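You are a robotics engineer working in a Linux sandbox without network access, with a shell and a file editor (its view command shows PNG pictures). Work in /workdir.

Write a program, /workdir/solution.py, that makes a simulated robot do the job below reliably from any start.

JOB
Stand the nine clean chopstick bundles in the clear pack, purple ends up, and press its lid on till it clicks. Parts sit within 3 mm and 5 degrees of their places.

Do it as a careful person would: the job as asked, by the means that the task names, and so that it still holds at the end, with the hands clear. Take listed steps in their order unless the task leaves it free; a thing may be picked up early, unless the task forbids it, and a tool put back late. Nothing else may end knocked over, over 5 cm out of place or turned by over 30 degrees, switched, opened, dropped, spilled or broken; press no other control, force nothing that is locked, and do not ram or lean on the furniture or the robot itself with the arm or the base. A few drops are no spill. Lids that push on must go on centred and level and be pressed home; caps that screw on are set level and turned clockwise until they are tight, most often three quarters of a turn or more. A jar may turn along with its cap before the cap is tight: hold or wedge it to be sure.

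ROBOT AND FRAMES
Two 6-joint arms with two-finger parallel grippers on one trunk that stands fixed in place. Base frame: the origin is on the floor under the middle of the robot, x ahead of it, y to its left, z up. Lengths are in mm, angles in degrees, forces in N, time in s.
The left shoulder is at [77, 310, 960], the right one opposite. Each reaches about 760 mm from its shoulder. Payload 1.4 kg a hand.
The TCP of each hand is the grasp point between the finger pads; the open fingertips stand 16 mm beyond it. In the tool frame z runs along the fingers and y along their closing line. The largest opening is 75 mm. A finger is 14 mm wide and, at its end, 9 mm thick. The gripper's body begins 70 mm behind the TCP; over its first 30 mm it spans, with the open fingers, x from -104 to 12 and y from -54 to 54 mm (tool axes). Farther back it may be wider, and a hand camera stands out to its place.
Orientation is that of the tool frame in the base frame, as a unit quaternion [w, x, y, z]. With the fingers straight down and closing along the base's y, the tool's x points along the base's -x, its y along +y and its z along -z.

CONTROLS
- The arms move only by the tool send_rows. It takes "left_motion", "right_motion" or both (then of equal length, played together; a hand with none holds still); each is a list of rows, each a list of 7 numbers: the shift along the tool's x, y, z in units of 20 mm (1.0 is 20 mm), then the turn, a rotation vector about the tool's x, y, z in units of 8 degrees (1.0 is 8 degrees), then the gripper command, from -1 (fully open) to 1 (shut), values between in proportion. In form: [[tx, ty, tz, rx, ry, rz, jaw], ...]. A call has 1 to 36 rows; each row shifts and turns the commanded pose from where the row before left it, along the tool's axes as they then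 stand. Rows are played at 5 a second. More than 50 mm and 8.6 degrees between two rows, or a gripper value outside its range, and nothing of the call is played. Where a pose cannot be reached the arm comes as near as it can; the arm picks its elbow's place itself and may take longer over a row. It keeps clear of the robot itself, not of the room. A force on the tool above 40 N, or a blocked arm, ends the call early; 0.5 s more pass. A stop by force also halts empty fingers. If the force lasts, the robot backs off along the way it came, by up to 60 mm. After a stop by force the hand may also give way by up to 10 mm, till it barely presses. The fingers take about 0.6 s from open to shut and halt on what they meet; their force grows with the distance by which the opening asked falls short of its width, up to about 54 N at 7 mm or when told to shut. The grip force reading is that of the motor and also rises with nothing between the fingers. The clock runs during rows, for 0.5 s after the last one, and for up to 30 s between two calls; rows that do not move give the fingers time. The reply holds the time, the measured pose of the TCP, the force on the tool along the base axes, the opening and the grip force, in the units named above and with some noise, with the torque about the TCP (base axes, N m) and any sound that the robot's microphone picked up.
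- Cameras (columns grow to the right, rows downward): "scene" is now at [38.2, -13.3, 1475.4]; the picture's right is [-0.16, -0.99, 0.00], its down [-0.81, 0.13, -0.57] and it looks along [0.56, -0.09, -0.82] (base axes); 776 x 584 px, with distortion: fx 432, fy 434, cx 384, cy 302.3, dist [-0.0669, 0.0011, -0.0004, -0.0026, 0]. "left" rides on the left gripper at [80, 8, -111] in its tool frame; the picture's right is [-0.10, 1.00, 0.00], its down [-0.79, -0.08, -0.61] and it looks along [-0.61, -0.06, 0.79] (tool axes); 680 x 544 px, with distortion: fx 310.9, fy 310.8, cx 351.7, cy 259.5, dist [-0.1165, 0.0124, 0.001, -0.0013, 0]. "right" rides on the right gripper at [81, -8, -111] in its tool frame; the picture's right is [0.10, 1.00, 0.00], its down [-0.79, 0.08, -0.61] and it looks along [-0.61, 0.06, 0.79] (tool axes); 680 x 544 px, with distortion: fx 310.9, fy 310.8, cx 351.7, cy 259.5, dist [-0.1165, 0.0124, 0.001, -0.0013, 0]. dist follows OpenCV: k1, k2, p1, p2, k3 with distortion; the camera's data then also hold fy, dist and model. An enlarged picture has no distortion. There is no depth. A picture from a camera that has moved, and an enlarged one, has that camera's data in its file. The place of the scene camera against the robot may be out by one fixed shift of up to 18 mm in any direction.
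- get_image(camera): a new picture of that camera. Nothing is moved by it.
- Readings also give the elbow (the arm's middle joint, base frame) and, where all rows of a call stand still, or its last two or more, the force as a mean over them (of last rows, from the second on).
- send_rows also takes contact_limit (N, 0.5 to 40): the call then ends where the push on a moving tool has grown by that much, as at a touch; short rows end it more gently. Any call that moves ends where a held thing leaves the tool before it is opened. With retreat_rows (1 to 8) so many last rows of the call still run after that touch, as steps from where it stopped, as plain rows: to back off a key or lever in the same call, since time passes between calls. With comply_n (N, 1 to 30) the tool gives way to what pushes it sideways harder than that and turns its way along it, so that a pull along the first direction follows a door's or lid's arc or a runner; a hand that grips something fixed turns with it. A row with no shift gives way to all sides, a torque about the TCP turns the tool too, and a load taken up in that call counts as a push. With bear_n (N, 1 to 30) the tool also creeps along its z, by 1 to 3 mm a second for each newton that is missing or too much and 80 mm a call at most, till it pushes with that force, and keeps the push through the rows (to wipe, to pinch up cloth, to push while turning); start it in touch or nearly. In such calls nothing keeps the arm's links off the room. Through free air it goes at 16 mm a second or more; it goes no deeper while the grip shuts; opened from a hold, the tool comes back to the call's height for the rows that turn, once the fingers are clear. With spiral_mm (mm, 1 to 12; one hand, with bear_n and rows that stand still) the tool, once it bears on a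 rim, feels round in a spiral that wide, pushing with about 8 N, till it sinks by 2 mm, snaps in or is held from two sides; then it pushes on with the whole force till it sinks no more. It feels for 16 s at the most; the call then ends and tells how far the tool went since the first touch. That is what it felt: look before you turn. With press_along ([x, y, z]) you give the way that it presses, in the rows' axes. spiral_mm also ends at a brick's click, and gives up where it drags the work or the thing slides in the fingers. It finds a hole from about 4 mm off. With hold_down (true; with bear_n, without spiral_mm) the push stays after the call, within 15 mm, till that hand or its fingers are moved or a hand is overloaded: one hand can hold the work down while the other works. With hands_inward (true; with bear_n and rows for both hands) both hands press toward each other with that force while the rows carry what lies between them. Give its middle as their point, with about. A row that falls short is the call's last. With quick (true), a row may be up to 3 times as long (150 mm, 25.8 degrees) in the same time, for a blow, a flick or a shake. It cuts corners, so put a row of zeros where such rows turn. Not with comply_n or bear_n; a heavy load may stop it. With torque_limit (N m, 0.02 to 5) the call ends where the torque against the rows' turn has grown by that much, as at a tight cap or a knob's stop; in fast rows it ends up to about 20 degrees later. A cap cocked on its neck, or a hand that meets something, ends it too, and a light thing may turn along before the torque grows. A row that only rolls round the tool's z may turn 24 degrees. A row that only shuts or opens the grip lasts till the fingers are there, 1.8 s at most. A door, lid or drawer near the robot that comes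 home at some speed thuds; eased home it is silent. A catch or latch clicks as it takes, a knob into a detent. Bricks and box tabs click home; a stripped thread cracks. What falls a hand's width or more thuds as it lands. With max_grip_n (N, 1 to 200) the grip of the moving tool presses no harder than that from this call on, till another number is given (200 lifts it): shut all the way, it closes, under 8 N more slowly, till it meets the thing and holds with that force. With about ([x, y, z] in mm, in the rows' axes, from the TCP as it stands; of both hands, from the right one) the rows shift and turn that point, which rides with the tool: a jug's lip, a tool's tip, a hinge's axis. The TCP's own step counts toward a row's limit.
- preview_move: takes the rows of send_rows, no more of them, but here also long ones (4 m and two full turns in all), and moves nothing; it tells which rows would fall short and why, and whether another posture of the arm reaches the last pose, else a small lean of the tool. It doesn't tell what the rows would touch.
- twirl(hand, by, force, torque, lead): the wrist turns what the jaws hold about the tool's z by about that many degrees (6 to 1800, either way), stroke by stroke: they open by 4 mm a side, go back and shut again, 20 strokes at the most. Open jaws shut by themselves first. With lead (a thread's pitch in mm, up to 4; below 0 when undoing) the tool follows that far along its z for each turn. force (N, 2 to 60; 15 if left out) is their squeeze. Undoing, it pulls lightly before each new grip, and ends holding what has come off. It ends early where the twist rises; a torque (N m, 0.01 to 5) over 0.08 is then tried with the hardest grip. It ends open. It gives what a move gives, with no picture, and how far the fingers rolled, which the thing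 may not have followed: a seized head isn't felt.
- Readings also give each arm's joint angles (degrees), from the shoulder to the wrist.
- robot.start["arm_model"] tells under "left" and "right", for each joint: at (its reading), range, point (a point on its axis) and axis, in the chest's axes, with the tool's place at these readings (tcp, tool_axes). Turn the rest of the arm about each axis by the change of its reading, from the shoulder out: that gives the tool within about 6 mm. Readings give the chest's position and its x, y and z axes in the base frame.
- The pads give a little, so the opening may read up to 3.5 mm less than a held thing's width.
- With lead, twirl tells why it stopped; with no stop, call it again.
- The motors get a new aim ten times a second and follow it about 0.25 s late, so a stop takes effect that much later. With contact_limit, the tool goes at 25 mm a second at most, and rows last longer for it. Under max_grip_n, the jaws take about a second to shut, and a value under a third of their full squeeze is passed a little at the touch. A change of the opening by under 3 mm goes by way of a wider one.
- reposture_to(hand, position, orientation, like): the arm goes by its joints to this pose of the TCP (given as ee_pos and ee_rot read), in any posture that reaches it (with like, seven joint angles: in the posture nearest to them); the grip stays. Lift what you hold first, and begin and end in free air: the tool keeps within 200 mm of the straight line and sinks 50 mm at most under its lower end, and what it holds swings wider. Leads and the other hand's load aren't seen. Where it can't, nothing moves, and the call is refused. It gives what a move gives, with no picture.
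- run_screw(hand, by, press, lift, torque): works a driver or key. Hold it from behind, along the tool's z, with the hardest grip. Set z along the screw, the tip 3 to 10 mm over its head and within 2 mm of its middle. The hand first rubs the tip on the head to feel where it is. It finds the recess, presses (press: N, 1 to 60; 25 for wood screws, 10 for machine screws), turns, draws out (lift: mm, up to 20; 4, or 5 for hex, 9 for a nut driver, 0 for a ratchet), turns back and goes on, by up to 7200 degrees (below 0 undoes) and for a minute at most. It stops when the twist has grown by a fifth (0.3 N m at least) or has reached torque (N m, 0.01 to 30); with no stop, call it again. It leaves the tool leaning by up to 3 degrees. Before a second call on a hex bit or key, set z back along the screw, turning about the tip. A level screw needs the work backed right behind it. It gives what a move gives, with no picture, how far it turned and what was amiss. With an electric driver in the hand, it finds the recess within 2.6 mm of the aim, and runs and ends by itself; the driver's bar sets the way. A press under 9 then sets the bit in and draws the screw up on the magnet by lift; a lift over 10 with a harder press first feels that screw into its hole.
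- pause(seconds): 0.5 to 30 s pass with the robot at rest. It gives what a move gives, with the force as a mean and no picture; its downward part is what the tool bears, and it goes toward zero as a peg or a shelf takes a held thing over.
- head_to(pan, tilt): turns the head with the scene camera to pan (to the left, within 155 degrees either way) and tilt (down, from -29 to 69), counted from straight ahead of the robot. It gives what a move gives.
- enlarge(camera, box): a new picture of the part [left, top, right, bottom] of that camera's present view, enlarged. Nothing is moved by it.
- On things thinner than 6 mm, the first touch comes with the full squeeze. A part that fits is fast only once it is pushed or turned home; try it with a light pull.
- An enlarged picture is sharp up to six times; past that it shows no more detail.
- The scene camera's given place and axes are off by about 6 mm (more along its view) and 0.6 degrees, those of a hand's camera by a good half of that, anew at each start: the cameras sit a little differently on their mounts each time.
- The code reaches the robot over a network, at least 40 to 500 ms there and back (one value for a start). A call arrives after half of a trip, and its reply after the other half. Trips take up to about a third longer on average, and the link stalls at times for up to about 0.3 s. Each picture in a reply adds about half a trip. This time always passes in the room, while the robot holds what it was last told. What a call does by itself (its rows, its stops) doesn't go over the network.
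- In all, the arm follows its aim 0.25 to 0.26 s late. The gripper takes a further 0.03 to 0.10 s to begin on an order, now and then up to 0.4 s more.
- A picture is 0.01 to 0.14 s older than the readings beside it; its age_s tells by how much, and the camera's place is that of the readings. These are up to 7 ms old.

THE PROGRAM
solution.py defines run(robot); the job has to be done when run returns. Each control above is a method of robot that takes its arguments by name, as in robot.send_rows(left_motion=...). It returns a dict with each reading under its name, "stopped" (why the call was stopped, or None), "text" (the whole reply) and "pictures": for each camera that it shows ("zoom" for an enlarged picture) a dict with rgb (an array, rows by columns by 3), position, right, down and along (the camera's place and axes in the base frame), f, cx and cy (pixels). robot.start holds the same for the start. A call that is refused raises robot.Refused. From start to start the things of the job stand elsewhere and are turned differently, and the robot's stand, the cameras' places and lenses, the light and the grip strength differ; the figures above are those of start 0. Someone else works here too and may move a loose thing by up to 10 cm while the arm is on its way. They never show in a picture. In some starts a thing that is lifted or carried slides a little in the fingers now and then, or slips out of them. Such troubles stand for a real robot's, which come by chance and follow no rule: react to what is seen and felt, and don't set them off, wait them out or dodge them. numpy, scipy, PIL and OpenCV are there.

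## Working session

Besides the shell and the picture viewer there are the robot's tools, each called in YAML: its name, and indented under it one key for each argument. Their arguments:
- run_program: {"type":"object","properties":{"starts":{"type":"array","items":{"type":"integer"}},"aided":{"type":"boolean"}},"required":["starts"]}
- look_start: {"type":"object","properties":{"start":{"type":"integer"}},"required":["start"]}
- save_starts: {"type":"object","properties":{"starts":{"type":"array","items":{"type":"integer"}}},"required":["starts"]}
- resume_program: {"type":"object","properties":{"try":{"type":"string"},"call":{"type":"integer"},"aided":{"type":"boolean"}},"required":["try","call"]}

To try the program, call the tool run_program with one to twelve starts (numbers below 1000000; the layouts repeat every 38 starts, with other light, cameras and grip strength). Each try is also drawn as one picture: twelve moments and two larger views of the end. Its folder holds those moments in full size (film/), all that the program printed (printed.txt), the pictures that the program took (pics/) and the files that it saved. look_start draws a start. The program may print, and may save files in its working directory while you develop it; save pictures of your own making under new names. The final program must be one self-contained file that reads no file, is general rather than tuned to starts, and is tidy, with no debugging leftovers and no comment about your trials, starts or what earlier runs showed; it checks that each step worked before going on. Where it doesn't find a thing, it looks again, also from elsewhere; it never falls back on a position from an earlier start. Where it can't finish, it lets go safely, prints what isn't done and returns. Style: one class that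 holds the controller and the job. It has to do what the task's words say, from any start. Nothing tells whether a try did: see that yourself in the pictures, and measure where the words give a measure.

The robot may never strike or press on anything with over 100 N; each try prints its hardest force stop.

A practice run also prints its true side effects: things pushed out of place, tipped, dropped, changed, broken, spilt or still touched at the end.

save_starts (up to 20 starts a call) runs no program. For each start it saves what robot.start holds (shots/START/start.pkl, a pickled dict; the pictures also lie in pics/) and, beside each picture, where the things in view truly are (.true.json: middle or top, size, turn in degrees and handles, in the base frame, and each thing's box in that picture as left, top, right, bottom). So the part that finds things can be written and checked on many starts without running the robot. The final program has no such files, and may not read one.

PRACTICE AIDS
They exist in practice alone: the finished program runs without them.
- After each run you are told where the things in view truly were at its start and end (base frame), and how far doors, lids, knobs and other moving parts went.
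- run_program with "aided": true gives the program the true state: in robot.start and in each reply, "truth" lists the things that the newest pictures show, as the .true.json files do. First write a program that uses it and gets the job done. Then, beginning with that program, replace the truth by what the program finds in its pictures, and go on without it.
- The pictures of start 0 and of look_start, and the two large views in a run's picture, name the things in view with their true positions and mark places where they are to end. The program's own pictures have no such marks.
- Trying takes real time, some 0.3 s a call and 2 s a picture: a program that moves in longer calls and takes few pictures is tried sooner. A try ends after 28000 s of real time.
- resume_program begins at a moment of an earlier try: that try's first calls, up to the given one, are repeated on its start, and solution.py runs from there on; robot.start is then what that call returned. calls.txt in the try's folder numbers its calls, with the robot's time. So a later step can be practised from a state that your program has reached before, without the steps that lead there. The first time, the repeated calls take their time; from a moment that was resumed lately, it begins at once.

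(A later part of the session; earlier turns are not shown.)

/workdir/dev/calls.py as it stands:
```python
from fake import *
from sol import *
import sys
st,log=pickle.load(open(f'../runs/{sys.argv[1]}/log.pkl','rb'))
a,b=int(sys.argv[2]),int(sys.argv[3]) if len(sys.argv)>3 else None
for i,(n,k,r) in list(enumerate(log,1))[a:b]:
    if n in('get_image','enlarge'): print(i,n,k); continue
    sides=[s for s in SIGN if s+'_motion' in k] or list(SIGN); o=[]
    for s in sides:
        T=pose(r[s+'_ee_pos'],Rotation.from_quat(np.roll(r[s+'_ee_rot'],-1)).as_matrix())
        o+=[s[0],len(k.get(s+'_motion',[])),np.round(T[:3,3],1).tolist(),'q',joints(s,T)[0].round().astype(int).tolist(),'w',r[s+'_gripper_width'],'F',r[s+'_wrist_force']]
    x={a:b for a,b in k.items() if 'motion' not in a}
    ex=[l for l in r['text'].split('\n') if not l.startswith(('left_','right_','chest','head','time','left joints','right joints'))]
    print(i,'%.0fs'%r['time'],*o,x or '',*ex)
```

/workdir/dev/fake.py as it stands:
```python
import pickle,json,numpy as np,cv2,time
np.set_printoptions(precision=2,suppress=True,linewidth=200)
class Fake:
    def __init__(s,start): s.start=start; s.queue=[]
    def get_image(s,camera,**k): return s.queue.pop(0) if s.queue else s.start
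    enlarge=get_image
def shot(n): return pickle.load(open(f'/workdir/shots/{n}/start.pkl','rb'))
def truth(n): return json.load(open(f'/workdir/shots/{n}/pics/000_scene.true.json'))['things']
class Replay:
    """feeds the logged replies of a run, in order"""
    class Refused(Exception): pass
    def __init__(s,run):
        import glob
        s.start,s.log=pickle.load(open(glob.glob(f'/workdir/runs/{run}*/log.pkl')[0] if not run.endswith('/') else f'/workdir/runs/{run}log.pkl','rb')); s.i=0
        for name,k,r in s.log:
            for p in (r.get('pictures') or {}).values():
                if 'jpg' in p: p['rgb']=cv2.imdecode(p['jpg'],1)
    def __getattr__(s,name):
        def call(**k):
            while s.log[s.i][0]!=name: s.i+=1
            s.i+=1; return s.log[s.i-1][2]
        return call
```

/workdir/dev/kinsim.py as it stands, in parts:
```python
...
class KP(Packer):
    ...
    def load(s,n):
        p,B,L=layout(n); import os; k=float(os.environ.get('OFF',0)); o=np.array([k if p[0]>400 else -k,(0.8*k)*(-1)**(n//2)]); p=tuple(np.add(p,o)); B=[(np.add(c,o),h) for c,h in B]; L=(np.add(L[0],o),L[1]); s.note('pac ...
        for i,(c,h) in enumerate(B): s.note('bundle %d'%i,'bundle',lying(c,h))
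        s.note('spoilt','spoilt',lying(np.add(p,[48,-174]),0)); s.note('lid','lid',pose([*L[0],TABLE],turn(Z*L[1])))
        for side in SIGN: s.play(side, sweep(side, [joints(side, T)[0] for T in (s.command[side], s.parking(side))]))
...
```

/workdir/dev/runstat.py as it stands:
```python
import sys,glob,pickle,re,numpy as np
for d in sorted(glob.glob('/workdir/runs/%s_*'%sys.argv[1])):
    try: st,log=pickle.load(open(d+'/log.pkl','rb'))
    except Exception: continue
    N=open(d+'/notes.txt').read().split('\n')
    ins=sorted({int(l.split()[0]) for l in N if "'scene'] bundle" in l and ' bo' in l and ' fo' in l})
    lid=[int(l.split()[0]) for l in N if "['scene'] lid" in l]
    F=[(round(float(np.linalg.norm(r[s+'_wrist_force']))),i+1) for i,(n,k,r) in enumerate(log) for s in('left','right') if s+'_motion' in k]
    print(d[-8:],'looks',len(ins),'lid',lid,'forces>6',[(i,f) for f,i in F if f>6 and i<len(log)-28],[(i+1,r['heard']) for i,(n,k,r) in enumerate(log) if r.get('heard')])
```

run_program:
  starts: [228,230,231,232,235,237,238,242,243,244,247,249]

```text
start 228: the program ran to its end; ended at 1164 s after 535 calls; force stops 0; side effects: none; picture: runs/036_start228/film.png
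truly, at the start (base frame, mm): chopstick bundle middle [479.0, 67.0, 752.0], turned -88.0 degrees; chopstick bundle middle [498.0, 123.0, 752.0], turned -91.0 degrees; chopstick bundle middle [476.0, 175.0, 752.0], turned -93.0 degrees; chopstick bundle middle [483.0, 236.0, 752.0], turned -91.0 degrees; chopstick bundle middle [465.0, 284.0, 752.0], turned -91.0 degrees; chopstick bundle middle [514.0, -170.0, 752.0], turned -86.0 degrees; chopstick bundle middle [497.0, -280.0, 752.0], turned -89.0 degrees; chopstick bundle middle [460.0, -338.0, 752.0], turned -91.0 degrees; chopstick bundle middle [549.0, -400.0, 752.0], turned -94.0 degrees; clear lid middle [590.0, -42.0, 822.0], turned -27.0 degrees; yellow chopstick rest middle [370.0, -505.0, 748.0], turned 5.0 degrees; scrap tray middle [385.0, 545.0, 752.0], turned -90.0 degrees; blue chopstick rest middle [370.0, -575.0, 748.0], turned -6.0 degrees; thumb nut middle [510.0, 425.0, 747.0], turned -90.0 degrees; thumb nut middle [510.0, 475.0, 747.0], turned -90.0 degrees; element cover middle [470.0, 600.0, 747.0], turned -90.0 degrees
truly, at the end (base frame, mm): chopstick bundle middle [465.0, -80.0, 872.0], turned -90.0 degrees; chopstick bundle middle [466.0, -18.0, 872.0], turned 91.0 degrees; chopstick bundle middle [436.0, -80.0, 872.0], turned 90.0 degrees; chopstick bundle middle [434.0, -17.0, 872.0], turned -90.0 degrees; chopstick bundle middle [405.0, -80.0, 872.0], turned 90.0 degrees; chopstick bundle middle [465.0, -50.0, 872.0], turned -90.0 degrees; chopstick bundle middle [435.0, -51.0, 872.0], turned 90.0 degrees; chopstick bundle middle [403.0, -50.0, 872.0], turned -90.0 degrees; chopstick bundle middle [405.0, -20.0, 872.0], turned 90.0 degrees; clear lid middle [435.0, -49.0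, 949.0], turned -90.0 degrees; yellow chopstick rest middle [370.0, -505.0, 748.0], turned 5.0 degrees; scrap tray middle [385.0, 545.0, 752.0], turned -90.0 degrees; blue chopstick rest middle [370.0, -575.0, 748.0], turned -6.0 degrees; element cover middle [470.0, 600.0, 747.0], turned -90.0 degrees; thumb nut middle [510.0, 475.0, 747.0], turned -90.0 degrees; thumb nut middle [510.0, 425.0, 747.0], turned -90.0 degrees
[535] Done: nine bundles stand in the pack and the lid has clicked home.

start 230: the program ran to its end; ended at 1177 s after 539 calls; force stops 0; side effects: none; picture: runs/036_start230/film.png
truly, at the start (base frame, mm): chopstick bundle middle [546.0, 103.0, 752.0], turned -87.0 degrees; chopstick bundle middle [518.0, 173.0, 752.0], turned -94.0 degrees; chopstick bundle middle [533.0, 232.0, 752.0], turned -93.0 degrees; chopstick bundle middle [500.0, 296.0, 752.0], turned -91.0 degrees; chopstick bundle middle [480.0, 348.0, 752.0], turned -89.0 degrees; chopstick bundle middle [446.0, -110.0, 752.0], turned -93.0 degrees; chopstick bundle middle [518.0, -234.0, 752.0], turned -88.0 degrees; chopstick bundle middle [482.0, -283.0, 752.0], turned -90.0 degrees; chopstick bundle middle [503.0, -377.0, 752.0], turned -86.0 degrees; clear lid middle [593.0, 11.0, 822.0], turned 86.0 degrees; yellow chopstick rest middle [370.0, -455.0, 748.0], turned 5.0 degrees; blue chopstick rest middle [370.0, -525.0, 748.0], turned -6.0 degrees; scrap tray middle [385.0, 595.0, 752.0], turned -90.0 degrees; thumb nut middle [510.0, 475.0, 747.0], turned -90.0 degrees; thumb nut middle [510.0, 525.0, 747.0], turned -90.0 degrees; element cover middle [470.0, 650.0, 747.0], turned -90.0 degrees
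truly, at the end (base frame, mm): chopstick bundle middle [403.0, -31.0, 872.0], turned -90.0 degrees; chopstick bundle middle [466.0, 0.0, 872.0], turned -90.0 degrees; chopstick bundle middle [435.0, 31.0, 872.0], turned -90.0 degrees; chopstick bundle middle [435.0, -33.0, 872.0], turned 89.0 degrees; chopstick bundle middle [403.0, -2.0, 872.0], turned -90.0 degrees; chopstick bundle middle [466.0, 29.0, 872.0], turned 90.0 degrees; chopstick bundle middle [466.0, -33.0, 872.0], turned -90.0 degrees; chopstick bundle middle [434.0, 1.0, 872.0], turned 90.0 degrees; chopstick bundle middle [403.0, 30.0, 872.0], turned 91.0 degrees; clear lid middle [436.0, -1.0, 949.0], turned 90.0 degrees; yellow chopstick rest middle [370.0, -455.0, 748.0], turned 5.0 degrees; blue chopstick rest middle [370.0, -525.0, 748.0], turned -6.0 degrees; scrap tray middle [385.0, 595.0, 752.0], turned -90.0 degrees; thumb nut middle [510.0, 475.0, 747.0], turned -90.0 degrees; thumb nut middle [510.0, 525.0, 747.0], turned -90.0 degrees; element cover middle [470.0, 650.0, 747.0], turned -90.0 degrees
[88] Setback: the left hand missed.
[539] Done: nine bundles stand in the pack and the lid has clicked home.

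start 231: the program ran to its end; ended at 1155 s after 574 calls; force stops 0; side effects: none; picture: runs/036_start231/film.png
truly, at the start (base frame, mm): chopstick bundle middle [508.0, 106.0, 752.0], turned -88.0 degrees; chopstick bundle middle [557.0, 165.0, 752.0], turned -95.0 degrees; chopstick bundle middle [502.0, 228.0, 752.0], turned -92.0 degrees; chopstick bundle middle [554.0, 279.0, 752.0], turned -91.0 degrees; chopstick bundle middle [517.0, 333.0, 752.0], turned -95.0 degrees; chopstick bundle middle [532.0, -124.0, 752.0], turned -93.0 degrees; chopstick bundle middle [528.0, -227.0, 752.0], turned -93.0 degrees; chopstick bundle middle [566.0, -285.0, 752.0], turned -94.0 degrees; chopstick bundle middle [490.0, -370.0, 752.0], turned -75.0 degrees; clear lid middle [656.0, 8.0, 822.0], turned -98.0 degrees; clear pack middle [485.0, 0.0, 818.0], turned -90.0 degrees; scrap tray middle [435.0, 595.0, 752.0], turned -90.0 degrees; spoilt bundle middle [533.0, -174.0, 752.0], turned -89.0 degrees; thumb nut middle [560.0, 475.0, 747.0], turned -90.0 degrees; thumb nut middle [560.0, 525.0, 747.0], turned -90.0 degrees; element cover middle [520.0, 650.0, 747.0], turned -90.0 degrees
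truly, at the end (base frame, mm): chopstick bundle middle [455.0, -30.0, 872.0], turned -90.0 degrees; chopstick bundle middle [518.0, 0.0, 872.0], turned 90.0 degrees; chopstick bundle middle [485.0, 32.0, 872.0], turned -90.0 degrees; chopstick bundle middle [485.0, -31.0, 872.0], turned 90.0 degrees; chopstick bundle middle [454.0, 1.0, 872.0], turned -90.0 degrees; chopstick bundle middle [518.0, 31.0, 872.0], turned -90.0 degrees; chopstick bundle middle [517.0, -31.0, 872.0], turned 90.0 degrees; chopstick bundle middle [487.0, 0.0, 872.0], turned -90.0 degrees; chopstick bundle middle [454.0, 32.0, 872.0], turned -90.0 degrees; clear lid middle [486.0, 0.0, 949.0], turned -91.0 degrees; yellow chopstick rest middle [420.0, -455.0, 748.0], turned 5.0 degrees; blue chopstick rest middle [420.0, -525.0, 748.0], turned -6.0 degrees; scrap tray middle [435.0, 595.0, 752.0], turned -90.0 degrees; thumb nut middle [560.0, 475.0, 747.0], turned -90.0 degrees; thumb nut middle [560.0, 525.0, 747.0], turned -90.0 degrees; element cover middle [520.0, 650.0, 747.0], turned -90.0 degrees
[514] Setback: the lid is not home.
[574] Done: nine bundles stand in the pack and the lid has clicked home.

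start 232: the program ran to its end; ended at 1007 s after 482 calls; force stops 0; side effects: none; picture: runs/036_start232/film.png
truly, at the start (base frame, mm): chopstick bundle middle [491.0, 170.0, 752.0], turned -87.0 degrees; chopstick bundle middle [548.0, 223.0, 752.0], turned -88.0 degrees; chopstick bundle middle [485.0, 283.0, 752.0], turned -90.0 degrees; chopstick bundle middle [504.0, 340.0, 752.0], turned -89.0 degrees; chopstick bundle middle [453.0, 398.0, 752.0], turned -89.0 degrees; chopstick bundle middle [505.0, -73.0, 752.0], turned -87.0 degrees; chopstick bundle middle [490.0, -178.0, 752.0], turned -89.0 degrees; chopstick bundle middle [576.0, -232.0, 752.0], turned -89.0 degrees; chopstick bundle middle [502.0, -319.0, 752.0], turned -74.0 degrees; clear lid middle [666.0, 59.0, 822.0], turned 16.0 degrees; yellow chopstick rest middle [370.0, -405.0, 748.0], turned 5.0 degrees; blue chopstick rest middle [370.0, -475.0, 748.0], turned -6.0 degrees; scrap tray middle [385.0, 645.0, 752.0], turned -90.0 degrees; thumb nut middle [510.0, 525.0, 747.0], turned -90.0 degrees; red chopstick middle [550.0, -417.0, 758.0], turned 0.0 degrees; black chopstick middle [550.0, -445.0, 758.0], turned 0.0 degrees
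truly, at the end (base frame, mm): chopstick bundle middle [465.0, 49.0, 872.0], turned 90.0 degrees; chopstick bundle middle [466.0, 17.0, 872.0], turned 90.0 degrees; chopstick bundle middle [435.0, 50.0, 872.0], turned -90.0 degrees; chopstick bundle middle [403.0, 80.0, 872.0], turned 90.0 degrees; chopstick bundle middle [404.0, 18.0, 872.0], turned -90.0 degrees; chopstick bundle middle [467.0, 81.0, 872.0], turned -90.0 degrees; chopstick bundle middle [434.0, 80.0, 872.0], turned -90.0 degrees; chopstick bundle middle [435.0, 19.0, 872.0], turned -90.0 degrees; chopstick bundle middle [403.0, 49.0, 872.0], turned 90.0 degrees; clear lid middle [435.0, 49.0, 949.0], turned 90.0 degrees; blue chopstick rest middle [370.0, -475.0, 748.0], turned -6.0 degrees; yellow chopstick rest middle [370.0, -405.0, 748.0], turned 5.0 degrees; scrap tray middle [385.0, 645.0, 752.0], turned -90.0 degrees; thumb nut middle [510.0, 525.0, 747.0], turned -90.0 degrees; thumb nut middle [510.0, 575.0, 747.0], turned -90.0 degrees; bamboo case middle [455.0, -715.0, 753.0], turned -90.0 degrees
[482] Done: nine bundles stand in the pack and the lid has clicked home.

start 235: the program ran to its end; ended at 1686 s after 691 calls; force stops 0; side effects: none; picture: runs/036_start235/film.png
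truly, at the start (base frame, mm): chopstick bundle middle [549.0, 172.0, 752.0], turned -87.0 degrees; chopstick bundle middle [532.0, 225.0, 752.0], turned -89.0 degrees; chopstick bundle middle [560.0, 282.0, 752.0], turned -93.0 degrees; chopstick bundle middle [523.0, 341.0, 752.0], turned -93.0 degrees; chopstick bundle middle [524.0, 392.0, 752.0], turned -89.0 degrees; chopstick bundle middle [564.0, -72.0, 752.0], turned -87.0 degrees; chopstick bundle middle [545.0, -179.0, 752.0], turned -89.0 degrees; chopstick bundle middle [534.0, -235.0, 752.0], turned -90.0 degrees; chopstick bundle middle [583.0, -313.0, 752.0], turned -85.0 degrees; clear lid middle [643.0, 23.0, 822.0], turned 178.0 degrees; yellow chopstick rest middle [420.0, -405.0, 748.0], turned 5.0 degrees; blue chopstick rest middle [420.0, -475.0, 748.0], turned -6.0 degrees; scrap tray middle [435.0, 645.0, 752.0], turned -90.0 degrees; thumb nut middle [560.0, 525.0, 747.0], turned -90.0 degrees; thumb nut middle [560.0, 575.0, 747.0], turned -90.0 degrees; black chopstick middle [600.0, -445.0, 758.0], turned 0.0 degrees
truly, at the end (base frame, mm): chopstick bundle middle [515.0, 80.0, 872.0], turned 90.0 degrees; chopstick bundle middle [516.0, 49.0, 872.0], turned 90.0 degrees; chopstick bundle middle [484.0, 79.0, 872.0], turned -90.0 degrees; chopstick bundle middle [485.0, 19.0, 872.0], turned 90.0 degrees; chopstick bundle middle [452.0, 50.0, 872.0], turned -90.0 degrees; chopstick bundle middle [451.0, 20.0, 872.0], turned -90.0 degrees; chopstick bundle middle [515.0, 18.0, 872.0], turned 90.0 degrees; chopstick bundle middle [483.0, 51.0, 872.0], turned -90.0 degrees; chopstick bundle middle [452.0, 80.0, 872.0], turned -90.0 degrees; clear lid middle [485.0, 50.0, 949.0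], turned -90.0 degrees; blue chopstick rest middle [420.0, -475.0, 748.0], turned -6.0 degrees; yellow chopstick rest middle [420.0, -405.0, 748.0], turned 5.0 degrees; scrap tray middle [435.0, 645.0, 752.0], turned -90.0 degrees; thumb nut middle [560.0, 525.0, 747.0], turned -90.0 degrees; thumb nut middle [560.0, 575.0, 747.0], turned -90.0 degrees; bamboo case middle [505.0, -715.0, 753.0], turned -90.0 degrees
[32] Setback: the bundle is not where it was.
[71] Setback: the left hand missed.
[102] Setback: the bundle is not where it was.
[527] Setback: the right hand missed.
[691] Done: nine bundles stand in the pack and the lid has clicked home.

start 237: the program ran to its end; ended at 1353 s after 563 calls; force stops 1, the hardest at 40 N; side effects: none; picture: runs/036_start237/film.png
truly, at the start (base frame, mm): chopstick bundle middle [517.0, 162.0, 752.0], turned -96.0 degrees; chopstick bundle middle [598.0, 228.0, 752.0], turned -91.0 degrees; chopstick bundle middle [525.0, 277.0, 752.0], turned -89.0 degrees; chopstick bundle middle [520.0, 338.0, 752.0], turned -89.0 degrees; chopstick bundle middle [530.0, 394.0, 752.0], turned -88.0 degrees; chopstick bundle middle [538.0, -52.0, 752.0], turned -98.0 degrees; chopstick bundle middle [523.0, -180.0, 752.0], turned -87.0 degrees; chopstick bundle middle [520.0, -239.0, 752.0], turned -91.0 degrees; chopstick bundle middle [542.0, -336.0, 752.0], turned -85.0 degrees; clear lid middle [703.0, 52.0, 822.0], turned 4.0 degrees; yellow chopstick rest middle [420.0, -405.0, 748.0], turned 5.0 degrees; blue chopstick rest middle [420.0, -475.0, 748.0], turned -6.0 degrees; scrap tray middle [435.0, 645.0, 752.0], turned -90.0 degrees; thumb nut middle [560.0, 525.0, 747.0], turned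 -90.0 degrees; thumb nut middle [560.0, 575.0, 747.0], turned -90.0 degrees; black chopstick middle [600.0, -445.0, 758.0], turned 0.0 degrees
truly, at the end (base frame, mm): chopstick bundle middle [514.0, 80.0, 872.0], turned 90.0 degrees; chopstick bundle middle [516.0, 49.0, 872.0], turned 90.0 degrees; chopstick bundle middle [483.0, 82.0, 872.0], turned -90.0 degrees; chopstick bundle middle [483.0, 19.0, 872.0], turned 90.0 degrees; chopstick bundle middle [455.0, 51.0, 872.0], turned -90.0 degrees; chopstick bundle middle [453.0, 20.0, 872.0], turned -90.0 degrees; chopstick bundle middle [517.0, 18.0, 872.0], turned -90.0 degrees; chopstick bundle middle [485.0, 51.0, 872.0], turned 90.0 degrees; chopstick bundle middle [452.0, 81.0, 872.0], turned 90.0 degrees; clear lid middle [484.0, 50.0, 949.0], turned 90.0 degrees; blue chopstick rest middle [420.0, -475.0, 748.0], turned -6.0 degrees; yellow chopstick rest middle [420.0, -405.0, 748.0], turned 5.0 degrees; scrap tray middle [435.0, 645.0, 752.0], turned -90.0 degrees; thumb nut middle [560.0, 525.0, 747.0], turned -90.0 degrees; thumb nut middle [560.0, 575.0, 747.0], turned -90.0 degrees; bamboo case middle [505.0, -715.0, 753.0], turned -90.0 degrees
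[97] Setback: a move was stopped in row 1 (left hand): the force on the tool passed its limit at 40 N (the readings are from after the stop); the commanded pose is now the measured one.
[563] Done: nine bundles stand in the pack and the lid has clicked home.

start 238: the program ran to its end; ended at 1638 s after 686 calls; force stops 1, the hardest at 40 N; side effects: shop pack tipped; bundle spoilt was pushed out of place; picture: runs/036_start238/film.png
truly, at the start (base frame, mm): chopstick bundle middle [497.0, 61.0, 752.0], turned -90.0 degrees; chopstick bundle middle [496.0, 116.0, 752.0], turned -94.0 degrees; chopstick bundle middle [467.0, 184.0, 752.0], turned -89.0 degrees; chopstick bundle middle [483.0, 236.0, 752.0], turned -91.0 degrees; chopstick bundle middle [455.0, 294.0, 752.0], turned -89.0 degrees; chopstick bundle middle [532.0, -156.0, 752.0], turned -92.0 degrees; chopstick bundle middle [592.0, -283.0, 752.0], turned -93.0 degrees; chopstick bundle middle [541.0, -336.0, 752.0], turned -89.0 degrees; chopstick bundle middle [534.0, -399.0, 752.0], turned -98.0 degrees; clear lid middle [585.0, -40.0, 822.0], turned 26.0 degrees; yellow chopstick rest middle [370.0, -505.0, 748.0], turned 5.0 degrees; scrap tray middle [385.0, 545.0, 752.0], turned -90.0 degrees; blue chopstick rest middle [370.0, -575.0, 748.0], turned -6.0 degrees; thumb nut middle [510.0, 425.0, 747.0], turned -90.0 degrees; thumb nut middle [510.0, 475.0, 747.0], turned -90.0 degrees; element cover middle [470.0, 600.0, 747.0], turned -90.0 degrees
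truly, at the end (base frame, mm): chopstick bundle middle [617.0, -275.0, 765.0], turned 7.0 degrees; chopstick bundle middle [680.0, -268.0, 779.0], turned 36.0 degrees; chopstick bundle middle [471.0, -478.0, 778.0], turned -77.0 degrees; chopstick bundle middle [434.0, 73.0, 776.0], turned 90.0 degrees; chopstick bundle middle [455.0, 297.0, 752.0], turned -90.0 degrees; chopstick bundle middle [535.0, -123.0, 752.0], turned -90.0 degrees; chopstick bundle middle [434.0, 165.0, 784.0], turned 90.0 degrees; chopstick bundle middle [564.0, -407.0, 752.0], turned -77.0 degrees; chopstick bundle middle [540.0, -439.0, 752.0], turned -77.0 degrees; clear lid middle [585.0, -40.0, 822.0], turned 26.0 degrees; yellow chopstick rest middle [370.0, -505.0, 748.0], turned 5.0 degrees; blue chopstick rest middle [370.0, -575.0, 748.0], turned -6.0 degrees; scrap tray middle [385.0, 545.0, 752.0], turned -90.0 degrees; element cover middle [470.0, 600.0, 747.0], turned -90.0 degrees; spoilt bundle middle [486.0, -364.0, 752.0], turned -53.0 degrees; thumb nut middle [510.0, 475.0, 747.0], turned -90.0 degrees
[224] Setback: the bundle does not stand in its cell.
[254] Setback: the bundle is not where it was.
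[284] Setback: the bundle is not where it was.
[495] Setback: the bundle is not where it was.
[525] Setback: the bundle is not where it was.
[571] Setback: the left hand missed.
[579] Setback: a move was stopped in row 11 (right hand): the arm was blocked (hand on something outside); the commanded pose is now the measured one.
[591] Setback: the left hand missed.
[603] Setback: the left hand missed.
[608] Setback: the right arm fell short.
[622] Setback: the left hand missed.
[635] Setback: the left hand missed.
[641] Setback: the right arm fell short.
[653] Setback: the left hand missed.
[667] Setback: the left hand missed.
[675] Setback: a move was stopped in row 1 (right hand): the force on the tool passed its limit at 40 N (the readings are from after the stop); the commanded pose is now the measured one.
[686] Not done: 5 of nine bundles stand in the pack, and the lid is not home.

start 242: the program ran to its end; ended at 1136 s after 493 calls; force stops 0; side effects: none; picture: runs/036_start242/film.png
truly, at the start (base frame, mm): chopstick bundle middle [519.0, -33.0, 752.0], turned -86.0 degrees; chopstick bundle middle [487.0, 30.0, 752.0], turned -90.0 degrees; chopstick bundle middle [450.0, 77.0, 752.0], turned -91.0 degrees; chopstick bundle middle [489.0, 138.0, 752.0], turned -92.0 degrees; chopstick bundle middle [474.0, 192.0, 752.0], turned -89.0 degrees; chopstick bundle middle [496.0, -267.0, 752.0], turned -89.0 degrees; chopstick bundle middle [497.0, -380.0, 752.0], turned -85.0 degrees; chopstick bundle middle [482.0, -433.0, 752.0], turned -90.0 degrees; chopstick bundle middle [481.0, -512.0, 752.0], turned -81.0 degrees; clear lid middle [631.0, -156.0, 822.0], turned -66.0 degrees; clear pack middle [435.0, -150.0,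 818.0], turned -90.0 degrees; scrap tray middle [385.0, 445.0, 752.0], turned -90.0 degrees; spoilt bundle middle [483.0, -324.0, 752.0], turned -89.0 degrees; element cover middle [470.0, 500.0, 747.0], turned -90.0 degrees; thumb nut middle [510.0, 375.0, 747.0], turned -90.0 degrees; thumb nut middle [510.0, 325.0, 747.0], turned -90.0 degrees
truly, at the end (base frame, mm): chopstick bundle middle [467.0, -180.0, 872.0], turned -92.0 degrees; chopstick bundle middle [466.0, -117.0, 872.0], turned -90.0 degrees; chopstick bundle middle [435.0, -179.0, 872.0], turned -90.0 degrees; chopstick bundle middle [434.0, -117.0, 872.0], turned -90.0 degrees; chopstick bundle middle [404.0, -148.0, 872.0], turned 89.0 degrees; chopstick bundle middle [465.0, -149.0, 872.0], turned -90.0 degrees; chopstick bundle middle [434.0, -149.0, 872.0], turned 90.0 degrees; chopstick bundle middle [404.0, -179.0, 872.0], turned -90.0 degrees; chopstick bundle middle [404.0, -118.0, 872.0], turned 90.0 degrees; clear lid middle [436.0, -149.0, 949.0], turned -91.0 degrees; scrap tray middle [385.0, 445.0, 752.0], turned -90.0 degrees; yellow chopstick rest middle [370.0, -605.0, 748.0], turned 5.0 degrees; element cover middle [470.0, 500.0, 747.0], turned -90.0 degrees; blue chopstick rest middle [370.0, -675.0, 748.0], turned -6.0 degrees; spoilt bundle middle [483.0, -324.0, 752.0], turned -89.0 degrees; thumb nut middle [510.0, 375.0, 747.0], turned -90.0 degrees
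[493] Done: nine bundles stand in the pack and the lid has clicked home.

start 243: the program ran to its end; ended at 1055 s after 536 calls; force stops 0; side effects: none; picture: runs/036_start243/film.png
truly, at the start (base frame, mm): chopstick bundle middle [456.0, 10.0, 752.0], turned -95.0 degrees; chopstick bundle middle [485.0, 67.0, 752.0], turned -90.0 degrees; chopstick bundle middle [435.0, 127.0, 752.0], turned -84.0 degrees; chopstick bundle middle [477.0, 189.0, 752.0], turned -91.0 degrees; chopstick bundle middle [461.0, 239.0, 752.0], turned -90.0 degrees; chopstick bundle middle [494.0, -218.0, 752.0], turned -95.0 degrees; chopstick bundle middle [507.0, -331.0, 752.0], turned -94.0 degrees; chopstick bundle middle [472.0, -384.0, 752.0], turned -92.0 degrees; chopstick bundle middle [449.0, -468.0, 752.0], turned -78.0 degrees; clear lid middle [615.0, -109.0, 822.0], turned 19.0 degrees; yellow chopstick rest middle [370.0, -555.0, 748.0], turned 5.0 degrees; blue chopstick rest middle [370.0, -625.0, 748.0], turned -6.0 degrees; scrap tray middle [385.0, 495.0, 752.0], turned -90.0 degrees; thumb nut middle [510.0, 375.0, 747.0], turned -90.0 degrees; thumb nut middle [510.0, 425.0, 747.0], turned -90.0 degrees; cover clip middle [570.0, 375.0, 749.0], turned -90.0 degrees
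truly, at the end (base frame, mm): chopstick bundle middle [468.0, -129.0, 872.0], turned -90.0 degrees; chopstick bundle middle [466.0, -70.0, 872.0], turned 90.0 degrees; chopstick bundle middle [437.0, -130.0, 872.0], turned -90.0 degrees; chopstick bundle middle [436.0, -69.0, 872.0], turned 90.0 degrees; chopstick bundle middle [403.0, -98.0, 872.0], turned 90.0 degrees; chopstick bundle middle [467.0, -100.0, 872.0], turned -90.0 degrees; chopstick bundle middle [434.0, -98.0, 872.0], turned 90.0 degrees; chopstick bundle middle [406.0, -131.0, 872.0], turned -90.0 degrees; chopstick bundle middle [405.0, -69.0, 872.0], turned 90.0 degrees; clear lid middle [436.0, -99.0, 950.0], turned -90.0 degrees; scrap tray middle [385.0, 495.0, 752.0], turned -90.0 degrees; yellow chopstick rest middle [370.0, -555.0, 748.0], turned 5.0 degrees; blue chopstick rest middle [370.0, -625.0, 748.0], turned -6.0 degrees; element cover middle [470.0, 550.0, 747.0], turned -90.0 degrees; thumb nut middle [510.0, 425.0, 747.0], turned -90.0 degrees; thumb nut middle [510.0, 375.0, 747.0], turned -90.0 degrees
[536] Done: nine bundles stand in the pack and the lid has clicked home.

start 244: the program ran to its end; ended at 1287 s after 521 calls; force stops 0; side effects: none; picture: runs/036_start244/film.png
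truly, at the start (base frame, mm): chopstick bundle middle [421.0, 72.0, 752.0], turned -88.0 degrees; chopstick bundle middle [404.0, 126.0, 752.0], turned -92.0 degrees; chopstick bundle middle [365.0, 183.0, 752.0], turned -94.0 degrees; chopstick bundle middle [362.0, 239.0, 752.0], turned -93.0 degrees; chopstick bundle middle [383.0, 297.0, 752.0], turned -89.0 degrees; chopstick bundle middle [390.0, -162.0, 752.0], turned -95.0 degrees; chopstick bundle middle [462.0, -274.0, 752.0], turned -92.0 degrees; chopstick bundle middle [382.0, -333.0, 752.0], turned -90.0 degrees; chopstick bundle middle [436.0, -422.0, 752.0], turned -83.0 degrees; clear lid middle [506.0, -48.0, 822.0], turned -89.0 degrees; clear pack middle [335.0, -50.0, 818.0], turned -90.0 degrees; scrap tray middle [285.0, 545.0, 752.0], turned -90.0 degrees; spoilt bundle middle [383.0, -224.0, 752.0], turned -89.0 degrees; thumb nut middle [410.0, 425.0, 747.0], turned -90.0 degrees; thumb nut middle [410.0, 475.0, 747.0], turned -90.0 degrees; element cover middle [370.0, 600.0, 747.0], turned -90.0 degrees
truly, at the end (base frame, mm): chopstick bundle middle [365.0, -79.0, 872.0], turned -90.0 degrees; chopstick bundle middle [367.0, -17.0, 872.0], turned -90.0 degrees; chopstick bundle middle [335.0, -81.0, 872.0], turned 90.0 degrees; chopstick bundle middle [334.0, -17.0, 872.0], turned -90.0 degrees; chopstick bundle middle [303.0, -49.0, 872.0], turned 90.0 degrees; chopstick bundle middle [366.0, -49.0, 872.0], turned -90.0 degrees; chopstick bundle middle [335.0, -49.0, 872.0], turned 90.0 degrees; chopstick bundle middle [304.0, -80.0, 872.0], turned -90.0 degrees; chopstick bundle middle [303.0, -17.0, 872.0], turned 90.0 degrees; clear lid middle [336.0, -49.0, 949.0], turned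 -90.0 degrees; yellow chopstick rest middle [270.0, -505.0, 748.0], turned 5.0 degrees; scrap tray middle [285.0, 545.0, 752.0], turned -90.0 degrees; blue chopstick rest middle [270.0, -575.0, 748.0], turned -6.0 degrees; thumb nut middle [410.0, 475.0, 747.0], turned -90.0 degrees; thumb nut middle [410.0, 425.0, 747.0], turned -90.0 degrees; element cover middle [370.0, 600.0, 747.0], turned -90.0 degrees
[343] Setback: the bundle slipped out of the fingers.
[521] Done: nine bundles stand in the pack and the lid has clicked home.

start 247: the program ran to its end; ended at 983 s after 486 calls; force stops 0; side effects: none; picture: runs/036_start247/film.png
truly, at the start (base frame, mm): chopstick bundle middle [477.0, 66.0, 752.0], turned -92.0 degrees; chopstick bundle middle [471.0, 118.0, 752.0], turned -88.0 degrees; chopstick bundle middle [469.0, 174.0, 752.0], turned -87.0 degrees; chopstick bundle middle [425.0, 225.0, 752.0], turned -89.0 degrees; chopstick bundle middle [400.0, 294.0, 752.0], turned -88.0 degrees; chopstick bundle middle [466.0, -171.0, 752.0], turned -93.0 degrees; chopstick bundle middle [435.0, -273.0, 752.0], turned -90.0 degrees; chopstick bundle middle [437.0, -334.0, 752.0], turned -93.0 degrees; chopstick bundle middle [449.0, -415.0, 752.0], turned -96.0 degrees; clear lid middle [561.0, -44.0, 822.0], turned 118.0 degrees; clear pack middle [385.0, -50.0, 818.0], turned -90.0 degrees; scrap tray middle [335.0, 545.0, 752.0], turned -90.0 degrees; spoilt bundle middle [433.0, -224.0, 752.0], turned -89.0 degrees; thumb nut middle [460.0, 425.0, 747.0], turned -90.0 degrees; thumb nut middle [460.0, 475.0, 747.0], turned -90.0 degrees; element cover middle [420.0, 600.0, 747.0], turned -90.0 degrees
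truly, at the end (base frame, mm): chopstick bundle middle [415.0, -81.0, 872.0], turned -90.0 degrees; chopstick bundle middle [415.0, -49.0, 872.0], turned -90.0 degrees; chopstick bundle middle [384.0, -80.0, 872.0], turned 90.0 degrees; chopstick bundle middle [385.0, -19.0, 872.0], turned 90.0 degrees; chopstick bundle middle [353.0, -48.0, 872.0], turned 90.0 degrees; chopstick bundle middle [415.0, -19.0, 872.0], turned -90.0 degrees; chopstick bundle middle [385.0, -50.0, 872.0], turned 91.0 degrees; chopstick bundle middle [353.0, -79.0, 872.0], turned -91.0 degrees; chopstick bundle middle [354.0, -17.0, 872.0], turned 91.0 degrees; clear lid middle [386.0, -49.0, 949.0], turned 90.0 degrees; yellow chopstick rest middle [320.0, -505.0, 748.0], turned 5.0 degrees; scrap tray middle [335.0, 545.0, 752.0], turned -90.0 degrees; blue chopstick rest middle [320.0, -575.0, 748.0], turned -6.0 degrees; thumb nut middle [460.0, 475.0, 747.0], turned -90.0 degrees; element cover middle [420.0, 600.0, 747.0], turned -90.0 degrees; thumb nut middle [460.0, 425.0, 747.0], turned -90.0 degrees
[486] Done: nine bundles stand in the pack and the lid has clicked home.

start 249: the program ran to its end; ended at 1190 s after 563 calls; force stops 0; side effects: none; picture: runs/036_start249/film.png
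truly, at the start (base frame, mm): chopstick bundle middle [522.0, 12.0, 752.0], turned -90.0 degrees; chopstick bundle middle [514.0, 62.0, 752.0], turned -90.0 degrees; chopstick bundle middle [546.0, 141.0, 752.0], turned -90.0 degrees; chopstick bundle middle [659.0, 187.0, 752.0], turned -92.0 degrees; chopstick bundle middle [487.0, 236.0, 752.0], turned -89.0 degrees; chopstick bundle middle [530.0, -220.0, 752.0], turned -91.0 degrees; chopstick bundle middle [549.0, -331.0, 752.0], turned -89.0 degrees; chopstick bundle middle [545.0, -380.0, 752.0], turned -88.0 degrees; chopstick bundle middle [514.0, -456.0, 752.0], turned -89.0 degrees; clear lid middle [686.0, -97.0, 822.0], turned -33.0 degrees; scrap tray middle [435.0, 495.0, 752.0], turned -90.0 degrees; yellow chopstick rest middle [420.0, -555.0, 748.0], turned 5.0 degrees; blue chopstick rest middle [420.0, -625.0, 748.0], turned -6.0 degrees; element cover middle [520.0, 550.0, 747.0], turned -90.0 degrees; thumb nut middle [560.0, 425.0, 747.0], turned -90.0 degrees; thumb nut middle [560.0, 375.0, 747.0], turned -90.0 degrees
truly, at the end (base frame, mm): chopstick bundle middle [515.0, -129.0, 872.0], turned -90.0 degrees; chopstick bundle middle [516.0, -100.0, 872.0], turned -90.0 degrees; chopstick bundle middle [484.0, -131.0, 872.0], turned 90.0 degrees; chopstick bundle middle [485.0, -69.0, 872.0], turned -90.0 degrees; chopstick bundle middle [454.0, -98.0, 872.0], turned 90.0 degrees; chopstick bundle middle [516.0, -68.0, 872.0], turned -90.0 degrees; chopstick bundle middle [485.0, -98.0, 872.0], turned 90.0 degrees; chopstick bundle middle [455.0, -129.0, 872.0], turned -90.0 degrees; chopstick bundle middle [453.0, -68.0, 872.0], turned 90.0 degrees; clear lid middle [486.0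, -99.0, 950.0], turned -91.0 degrees; scrap tray middle [435.0, 495.0, 752.0], turned -90.0 degrees; yellow chopstick rest middle [420.0, -555.0, 748.0], turned 5.0 degrees; blue chopstick rest middle [420.0, -625.0, 748.0], turned -6.0 degrees; element cover middle [520.0, 550.0, 747.0], turned -90.0 degrees; thumb nut middle [560.0, 425.0, 747.0], turned -90.0 degrees; thumb nut middle [560.0, 375.0, 747.0], turned -90.0 degrees
[175] Setback: the bundle is not where it was.
[563] Done: nine bundles stand in the pack and the lid has clicked home.
```

```bash
cd /workdir/dev; export OMP_NUM_THREADS=1; cp plain_032.py ../solution.py; cat > press.py <<'E'
import pickle,glob,numpy as np,sys
from sol import *
for d in sorted(sum([glob.glob('../runs/%s*'%a) for a in sys.argv[1:]],[])):
    try: st,log=pickle.load(open(d+'/log.pkl','rb'))
    except Exception: continue
    for i,(n,k,r) in enumerate(log):
        if r.get('heard') and 'pop' in str(r['heard']): print(d[-12:],i+1,'POP')
        if r.get('heard') and 'snap' in str(r['heard']):
            s='left' if 'left_motion' in k else 'right'
            def dip(r):
                R=Rotation.from_quat(np.roll(r[s+'_ee_rot'],-1)).as_matrix(); return round(np.degrees(np.arcsin(-R[2,2])))
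            j=i
            while s+'_wrist_force' in log[j][2] and log[j][2][s+'_wrist_force'][2]>2.5: j-=1
            e=max(range(i,min(i+20,len(log))),key=lambda m:log[m][2].get(s+'_wrist_force',[0,0,0])[2])
            print(d[-12:],i+1,s,np.round(r[s+'_ee_pos']),'w',r[s+'_gripper_width'],'steps',i-j,e-i,'F',r[s+'_wrist_force'],log[e][2][s+'_wrist_force'],'dip',dip(log[j][2]),dip(r),dip(log[e][2]),'z',log[j][2][s+'_ee_pos'][2],r[s+'_ee_pos'][2],log[e][2][s+'_ee_pos'][2])
E
python3 press.py 036; python3 runstat.py 036; tail -4 ../runs/036_start243/notes.txt ../runs/036_start249/notes.txt; tail -16 ../runs/036_start231/notes.txt
```

```text
036_start228 531 right [ 444.  -56. 1006.] w 35.7 steps 16 0 F [-2.5, -1.6, 17.0] [-2.5, -1.6, 17.0] dip 62 48 48 z 1015.7 1006.1 1006.1
036_start230 534 left [ 432.    4. 1017.] w 33.8 steps 16 1 F [-2.5, 1.4, 14.1] [-0.9, 2.2, 16.1] dip 55 41 40 z 1023.3 1016.9 1016.8
036_start231 568 right [ 480.   -4. 1016.] w 45.2 steps 21 1 F [-1.5, -0.7, 13.8] [-3.0, -1.6, 15.7] dip 48 29 28 z 1023.0 1016.5 1016.2
036_start232 478 left [ 438.   54. 1013.] w 35.6 steps 16 0 F [-1.9, 2.3, 18.5] [-1.9, 2.3, 18.5] dip 59 44 44 z 1017.7 1013.0 1013.0
036_start235 685 left [ 480.   54. 1018.] w 45.1 steps 16 2 F [-0.8, 0.5, 14.7] [-2.1, 0.3, 15.8] dip 51 37 35 z 1022.6 1018.2 1017.7
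036_start237 559 left [ 479.   48. 1026.] w 45.0 steps 18 0 F [-1.8, 1.2, 15.1] [-1.8, 1.2, 15.1] dip 51 34 34 z 1029.2 1026.0 1026.0
036_start242 489 right [ 431. -152. 1019.] w 44.9 steps 13 0 F [-4.0, -3.9, 19.9] [-4.0, -3.9, 19.9] dip 62 51 51 z 1021.4 1018.7 1018.7
036_start243 521 right [ 434. -106. 1019.] w 35.6 steps 0 11 F [-0.5, 0.1, 1.3] [-3.5, -2.9, 16.4] dip 60 60 52 z 1019.1 1019.1 1016.6
036_start244 517 right [ 336.  -57. 1015.] w 34.1 steps 11 0 F [-3.3, -4.8, 19.6] [-3.3, -4.8, 19.6] dip 65 56 56 z 1018.9 1014.8 1014.8
036_start247 482 right [ 382.  -52. 1019.] w 33.8 steps 13 0 F [-3.6, -3.4, 18.8] [-3.6, -3.4, 18.8] dip 58 48 48 z 1022.4 1019.4 1019.4
036_start249 544 right [ 478. -111. 1016.] w 54.9 steps 0 15 F [-1.2, -1.5, -0.4] [-3.3, -3.0, 14.4] dip 62 62 52 z 1015.6 1015.6 1011.3
start228 looks 9 lid [481, 494, 535] forces>6 [] [(531, 'snap')]
start230 looks 9 lid [501, 539] forces>6 [(84, 10), (85, 15), (86, 13), (87, 12)] [(534, 'snap')]
start231 looks 10 lid [474, 514, 540, 574] forces>6 [(499, 7), (500, 9), (501, 9), (502, 8), (503, 10), (504, 10), (505, 10), (506, 12), (507, 11), (508, 12), (509, 13)] [(568, 'snap')]
start232 looks 9 lid [444, 482] forces>6 [] [(478, 'snap')]
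start235 looks 10 lid [653, 691] forces>6 [(524, 10), (525, 7), (526, 8), (563, 8)] [(685, 'snap')]
start237 looks 9 lid [524, 563] forces>6 [] [(559, 'snap')]
start238 looks 16 lid [] forces>6 [(565, 12), (566, 14), (567, 16), (568, 20), (569, 14), (570, 13), (571, 9), (577, 9), (578, 26), (608, 12), (641, 10)] [(561, 'thud, thud')]
start242 looks 9 lid [457, 493] forces>6 [] [(489, 'snap')]
start243 looks 9 lid [473, 487, 501, 536] forces>6 [] [(521, 'snap')]
start244 looks 9 lid [488, 521] forces>6 [] [(343, 'thud'), (517, 'snap')]
start247 looks 9 lid [453, 486] forces>6 [] [(482, 'snap')]
start249 looks 9 lid [513, 525, 563] forces>6 [] [(544, 'snap')]
474 measure ['scene'] lid co9 ne9 ta9 moved [ 0.9 -0.  -0.7 -0.1 -0.1  0.1]
514 measure ['scene'] lid co9 ne9 ta9 moved [-0.   0.  -0.3 -0.2  0.2  0.3]
514 >>> Setback: the lid is not home.
522 measure ['left'] ck:|id:95
524 measure ['left'] ck:|id:79
526 measure ['left'] ck:|id:07
528 measure ['left'] ck:|id:75
532 measure ['right'] ck:|id:75
534 measure ['right'] ck:|id:75
536 measure ['right'] ck:|id:7
538 measure ['right'] ck:|id:74
539     bundle 7 spoilt [  48.5 -170.8   12.3] z [-100.    0.    0.]
539 surveyed 0 + 9
540 measure ['scene'] lid co9 ne9 ta9 moved [ 0.1  0.3 -7.9 -0.3  0.1  0.4]
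574 measure ['scene'] lid co0 ne5 ta9 moved [-0.1 -0.1 -0.3  0.   0.1 -0.2]
574 >>> Done: nine bundles stand in the pack and the lid has clicked home.tail: option used in invalid context -- 4
```

```bash
cd /workdir/dev; export OMP_NUM_THREADS=1; python3 calls.py 036_start238 195 226 | cut -c1-260; awk '$1>170 && $1<260' ../runs/036_start238/notes.txt | cut -c1-200
```

```text
196 450s l 34 [306.4, -182.4, 938.0] q [-64, 24, 104, 4, -12, 99] w 59.9 F [0.1, 0.2, 0.6] 
197 get_image {'camera': 'left'}
198 456s l 5 [308.1, -228.0, 904.9] q [-66, 35, 96, 0, -11, 99] w 59.9 F [-0.8, 1.7, -0.6] 
199 457s l 1 [310.4, -228.7, 904.9] q [-66, 35, 96, 1, -11, 99] w 59.9 F [0.4, 0.9, 0.4] 
200 458s l 3 [309.3, -228.7, 904.1] q [-66, 35, 96, 1, -11, 98] w 24.2 F [-1.4, 0.2, -0.8] 
201 460s r 3 [378.7, -222.3, 895.9] q [-5, 26, 102, 56, 41, -7] w 54.9 F [-0.8, 0.6, 0.6] 
202 461s r 3 [377.4, -255.5, 935.8] q [-11, 25, 93, 70, 41, -14] w 54.9 F [0.0, 0.4, -0.8] 
203 464s r 14 [249.1, -478.8, 1030.7] q [-44, -10, 101, 69, 3, -9] w 54.9 F [-0.3, 0.4, 0.7] 
204 473s l 31 [460.5, 40.5, 1146.4] q [-15, 11, 89, 9, -66, 19] w 24.2 F [-0.3, 0.2, 0.7] 
205 enlarge {'camera': 'scene', 'box': [237, 150, 419, 287]}
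206 get_image {'camera': 'left'}
207 479s l 3 [429.4, 42.2, 1109.5] q [-16, 6, 103, 0, -66, 8] w 23.7 F [0.9, 0.2, 0.7] 
208 482s l 10 [422.1, -77.4, 1124.2] q [-31, 19, 86, -1, -59, 6] w 23.7 F [-1.5, 0.8, -2.1] 
209 483s l 3 [425.9, -78.3, 1119.1] q [-30, 20, 86, -1, -59, 6] w 23.7 F [-0.6, 1.4, 0.3] 
210 484s l 3 [428.1, -80.8, 1112.5] q [-31, 21, 86, -1, -59, 6] w 23.7 F [-0.6, 0.0, -0.2] 
211 485s l 2 [431.4, -81.1, 1110.0] q [-30, 21, 86, -2, -59, 6] w 23.7 F [0.1, 0.2, -0.3] 
212 486s l 2 [431.6, -81.7, 1107.5] q [-30, 21, 86, -3, -59, 6] w 23.7 F [0.1, 0.1, 0.1] 
213 488s l 2 [430.9, -81.3, 1101.0] q [-30, 21, 88, -4, -59, 6] w 23.7 F [0.9, -0.1, -0.3] 
214 489s l 2 [430.2, -80.6, 1094.8] q [-30, 21, 89, -6, -59, 6] w 23.7 F [0.1, -0.4, 0.2] 
215 490s l 2 [429.9, -81.5, 1091.4] q [-31, 21, 90, -7, -59, 6] w 23.7 F [0.6, -0.5, 0.0] 
216 491s l 2 [429.9, -82.6, 1089.0] q [-31, 21, 90, -8, -59, 6] w 23.7 F [0.5, 0.4, 0.9] 
217 492s l 2 [429.8, -82.4, 1083.2] q [-31, 21, 91, -9, -59, 6] w 23.7 F [0.6, -0.1, -1.3] 
218 494s l 9 [429.6, -84.0, 1057.6] q [-31, 23, 96, -15, -59, 6] w 23.7 F [1.3, 0.4, 0.2] 
219 496s l 7 [427.8, -84.4, 1007.0] q [-31, 27, 103, -26, -59, 4] w 23.7 F [0.8, 0.2, -0.1] 
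220 498s l 6 [429.3, -84.4, 1002.6] q [-31, 28, 103, -28, -60, 4] w 23.7 F [-1.9, 2.6, 4.2] 
221 500s l 3 [428.7, -84.7, 1005.7] q [-31, 28, 103, -28, -61, 4] w 45.0 F [1.0, 0.8, -0.5] 
222 501s l 3 [436.6, -54.5, 1022.8] q [-27, 24, 102, -19, -62, 6] w 45.0 F [-0.3, -1.2, -0.5] 
223 507s l 25 [257.3, 483.5, 1029.9] q [43, -9, 101, 67, -3, 9] w 45.0 F [0.3, 1.2, 0.1] 
224 enlarge {'camera': 'scene', 'box': [340, 215, 469, 313]}
225 508s l 0 [257.7, 483.3, 1029.8] q [43, -9, 101, 67, -3, 9] w 45.0 F [0.3, 0.3, -0.1] r 0 [248.7, -479.0, 1030.9] q [-44, -10, 102, 69, 3, -9] w 54.9 F [0.9, -0.5, -0.1] {'hand': 'left', 'position': [257.3, 483.5, 1029.9], 'like': [-43.0, -8.7, 0.0, 101.1, 
226 510s l 3 [257.7, 483.3, 1029.8] q [43, -9, 101, 67, -3, 9] w 45.0 F [0.0, -0.5, -0.5] 
188 measure ['right'] ck:|0:999|2:979|4:|6:9|8:99|9:|id:99
197 measure ['left', 'scene'] bundle 2 ba6 cu1 moved [-1.2  0.2  1.3  0.3 -0.5  0. ]
197 measure ['left', 'scene'] bundle 2 ba8 cu1 moved [-1.6 -0.4  1.5 -0.7 -0.6 -0.1]
206 measure ['left', 'scene'] bundle 2 ba6 bo4 cu1 fo0 moved [-1.2  0.7  1.   0.2  0.6  0.1]
206 measure ['left', 'scene'] bundle 2 ba6 bo3 cu2 fo9 moved [13.8  0.5 24.2  0.3 -7.4 -1. ]
224 >>> Setback: the bundle does not stand in its cell.
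233 measure ['left'] ck:9|0:|4:999|6:8|8:9|9:999|id:994
235 measure ['left'] ck:9|0:|4:599|6:|8:|9:979|id:999
237 measure ['left'] ck:9|0:|4:98|6:|8:|9:|id:9997
239 measure ['left'] ck:9|0:|4:|6:|8:9|9:|id:995
243 measure ['right'] ck:4|0:99|4:5|6:999|8:999|9:9|id:998
245 measure ['right'] ck:6|0:999|4:|6:99|8:999|9:|id:998
247 measure ['right'] ck:7|0:999|4:3|6:898|8:|9:|id:998
249 measure ['right'] ck:5|0:999|4:7|6:|8:|9:7|id:998
250 measure ['scene', 'left', 'left', 'left', 'left', 'right', 'right', 'right', 'right'] bundle 1 ba5 cu5 si1 moved [-0.3 -0.1  6.3  1.3  2.1  1. ]
250     lid lid [150.2  10.9  -0.5] z [ -0.   0. 100.]
250     bundle 1 bundle [-41.6 -32.9 131.6] z [  9.   1. 100.]
250     bundle 5 spoilt [  48.5 -171.2   12.2] z [-100.    0.   -0.]
250 surveyed 6 + 3
254 measure ['left'] ck:4|0:|4:|6:|8:|9:|id:|1:971
254 >>> Setback: the bundle is not where it was.
```

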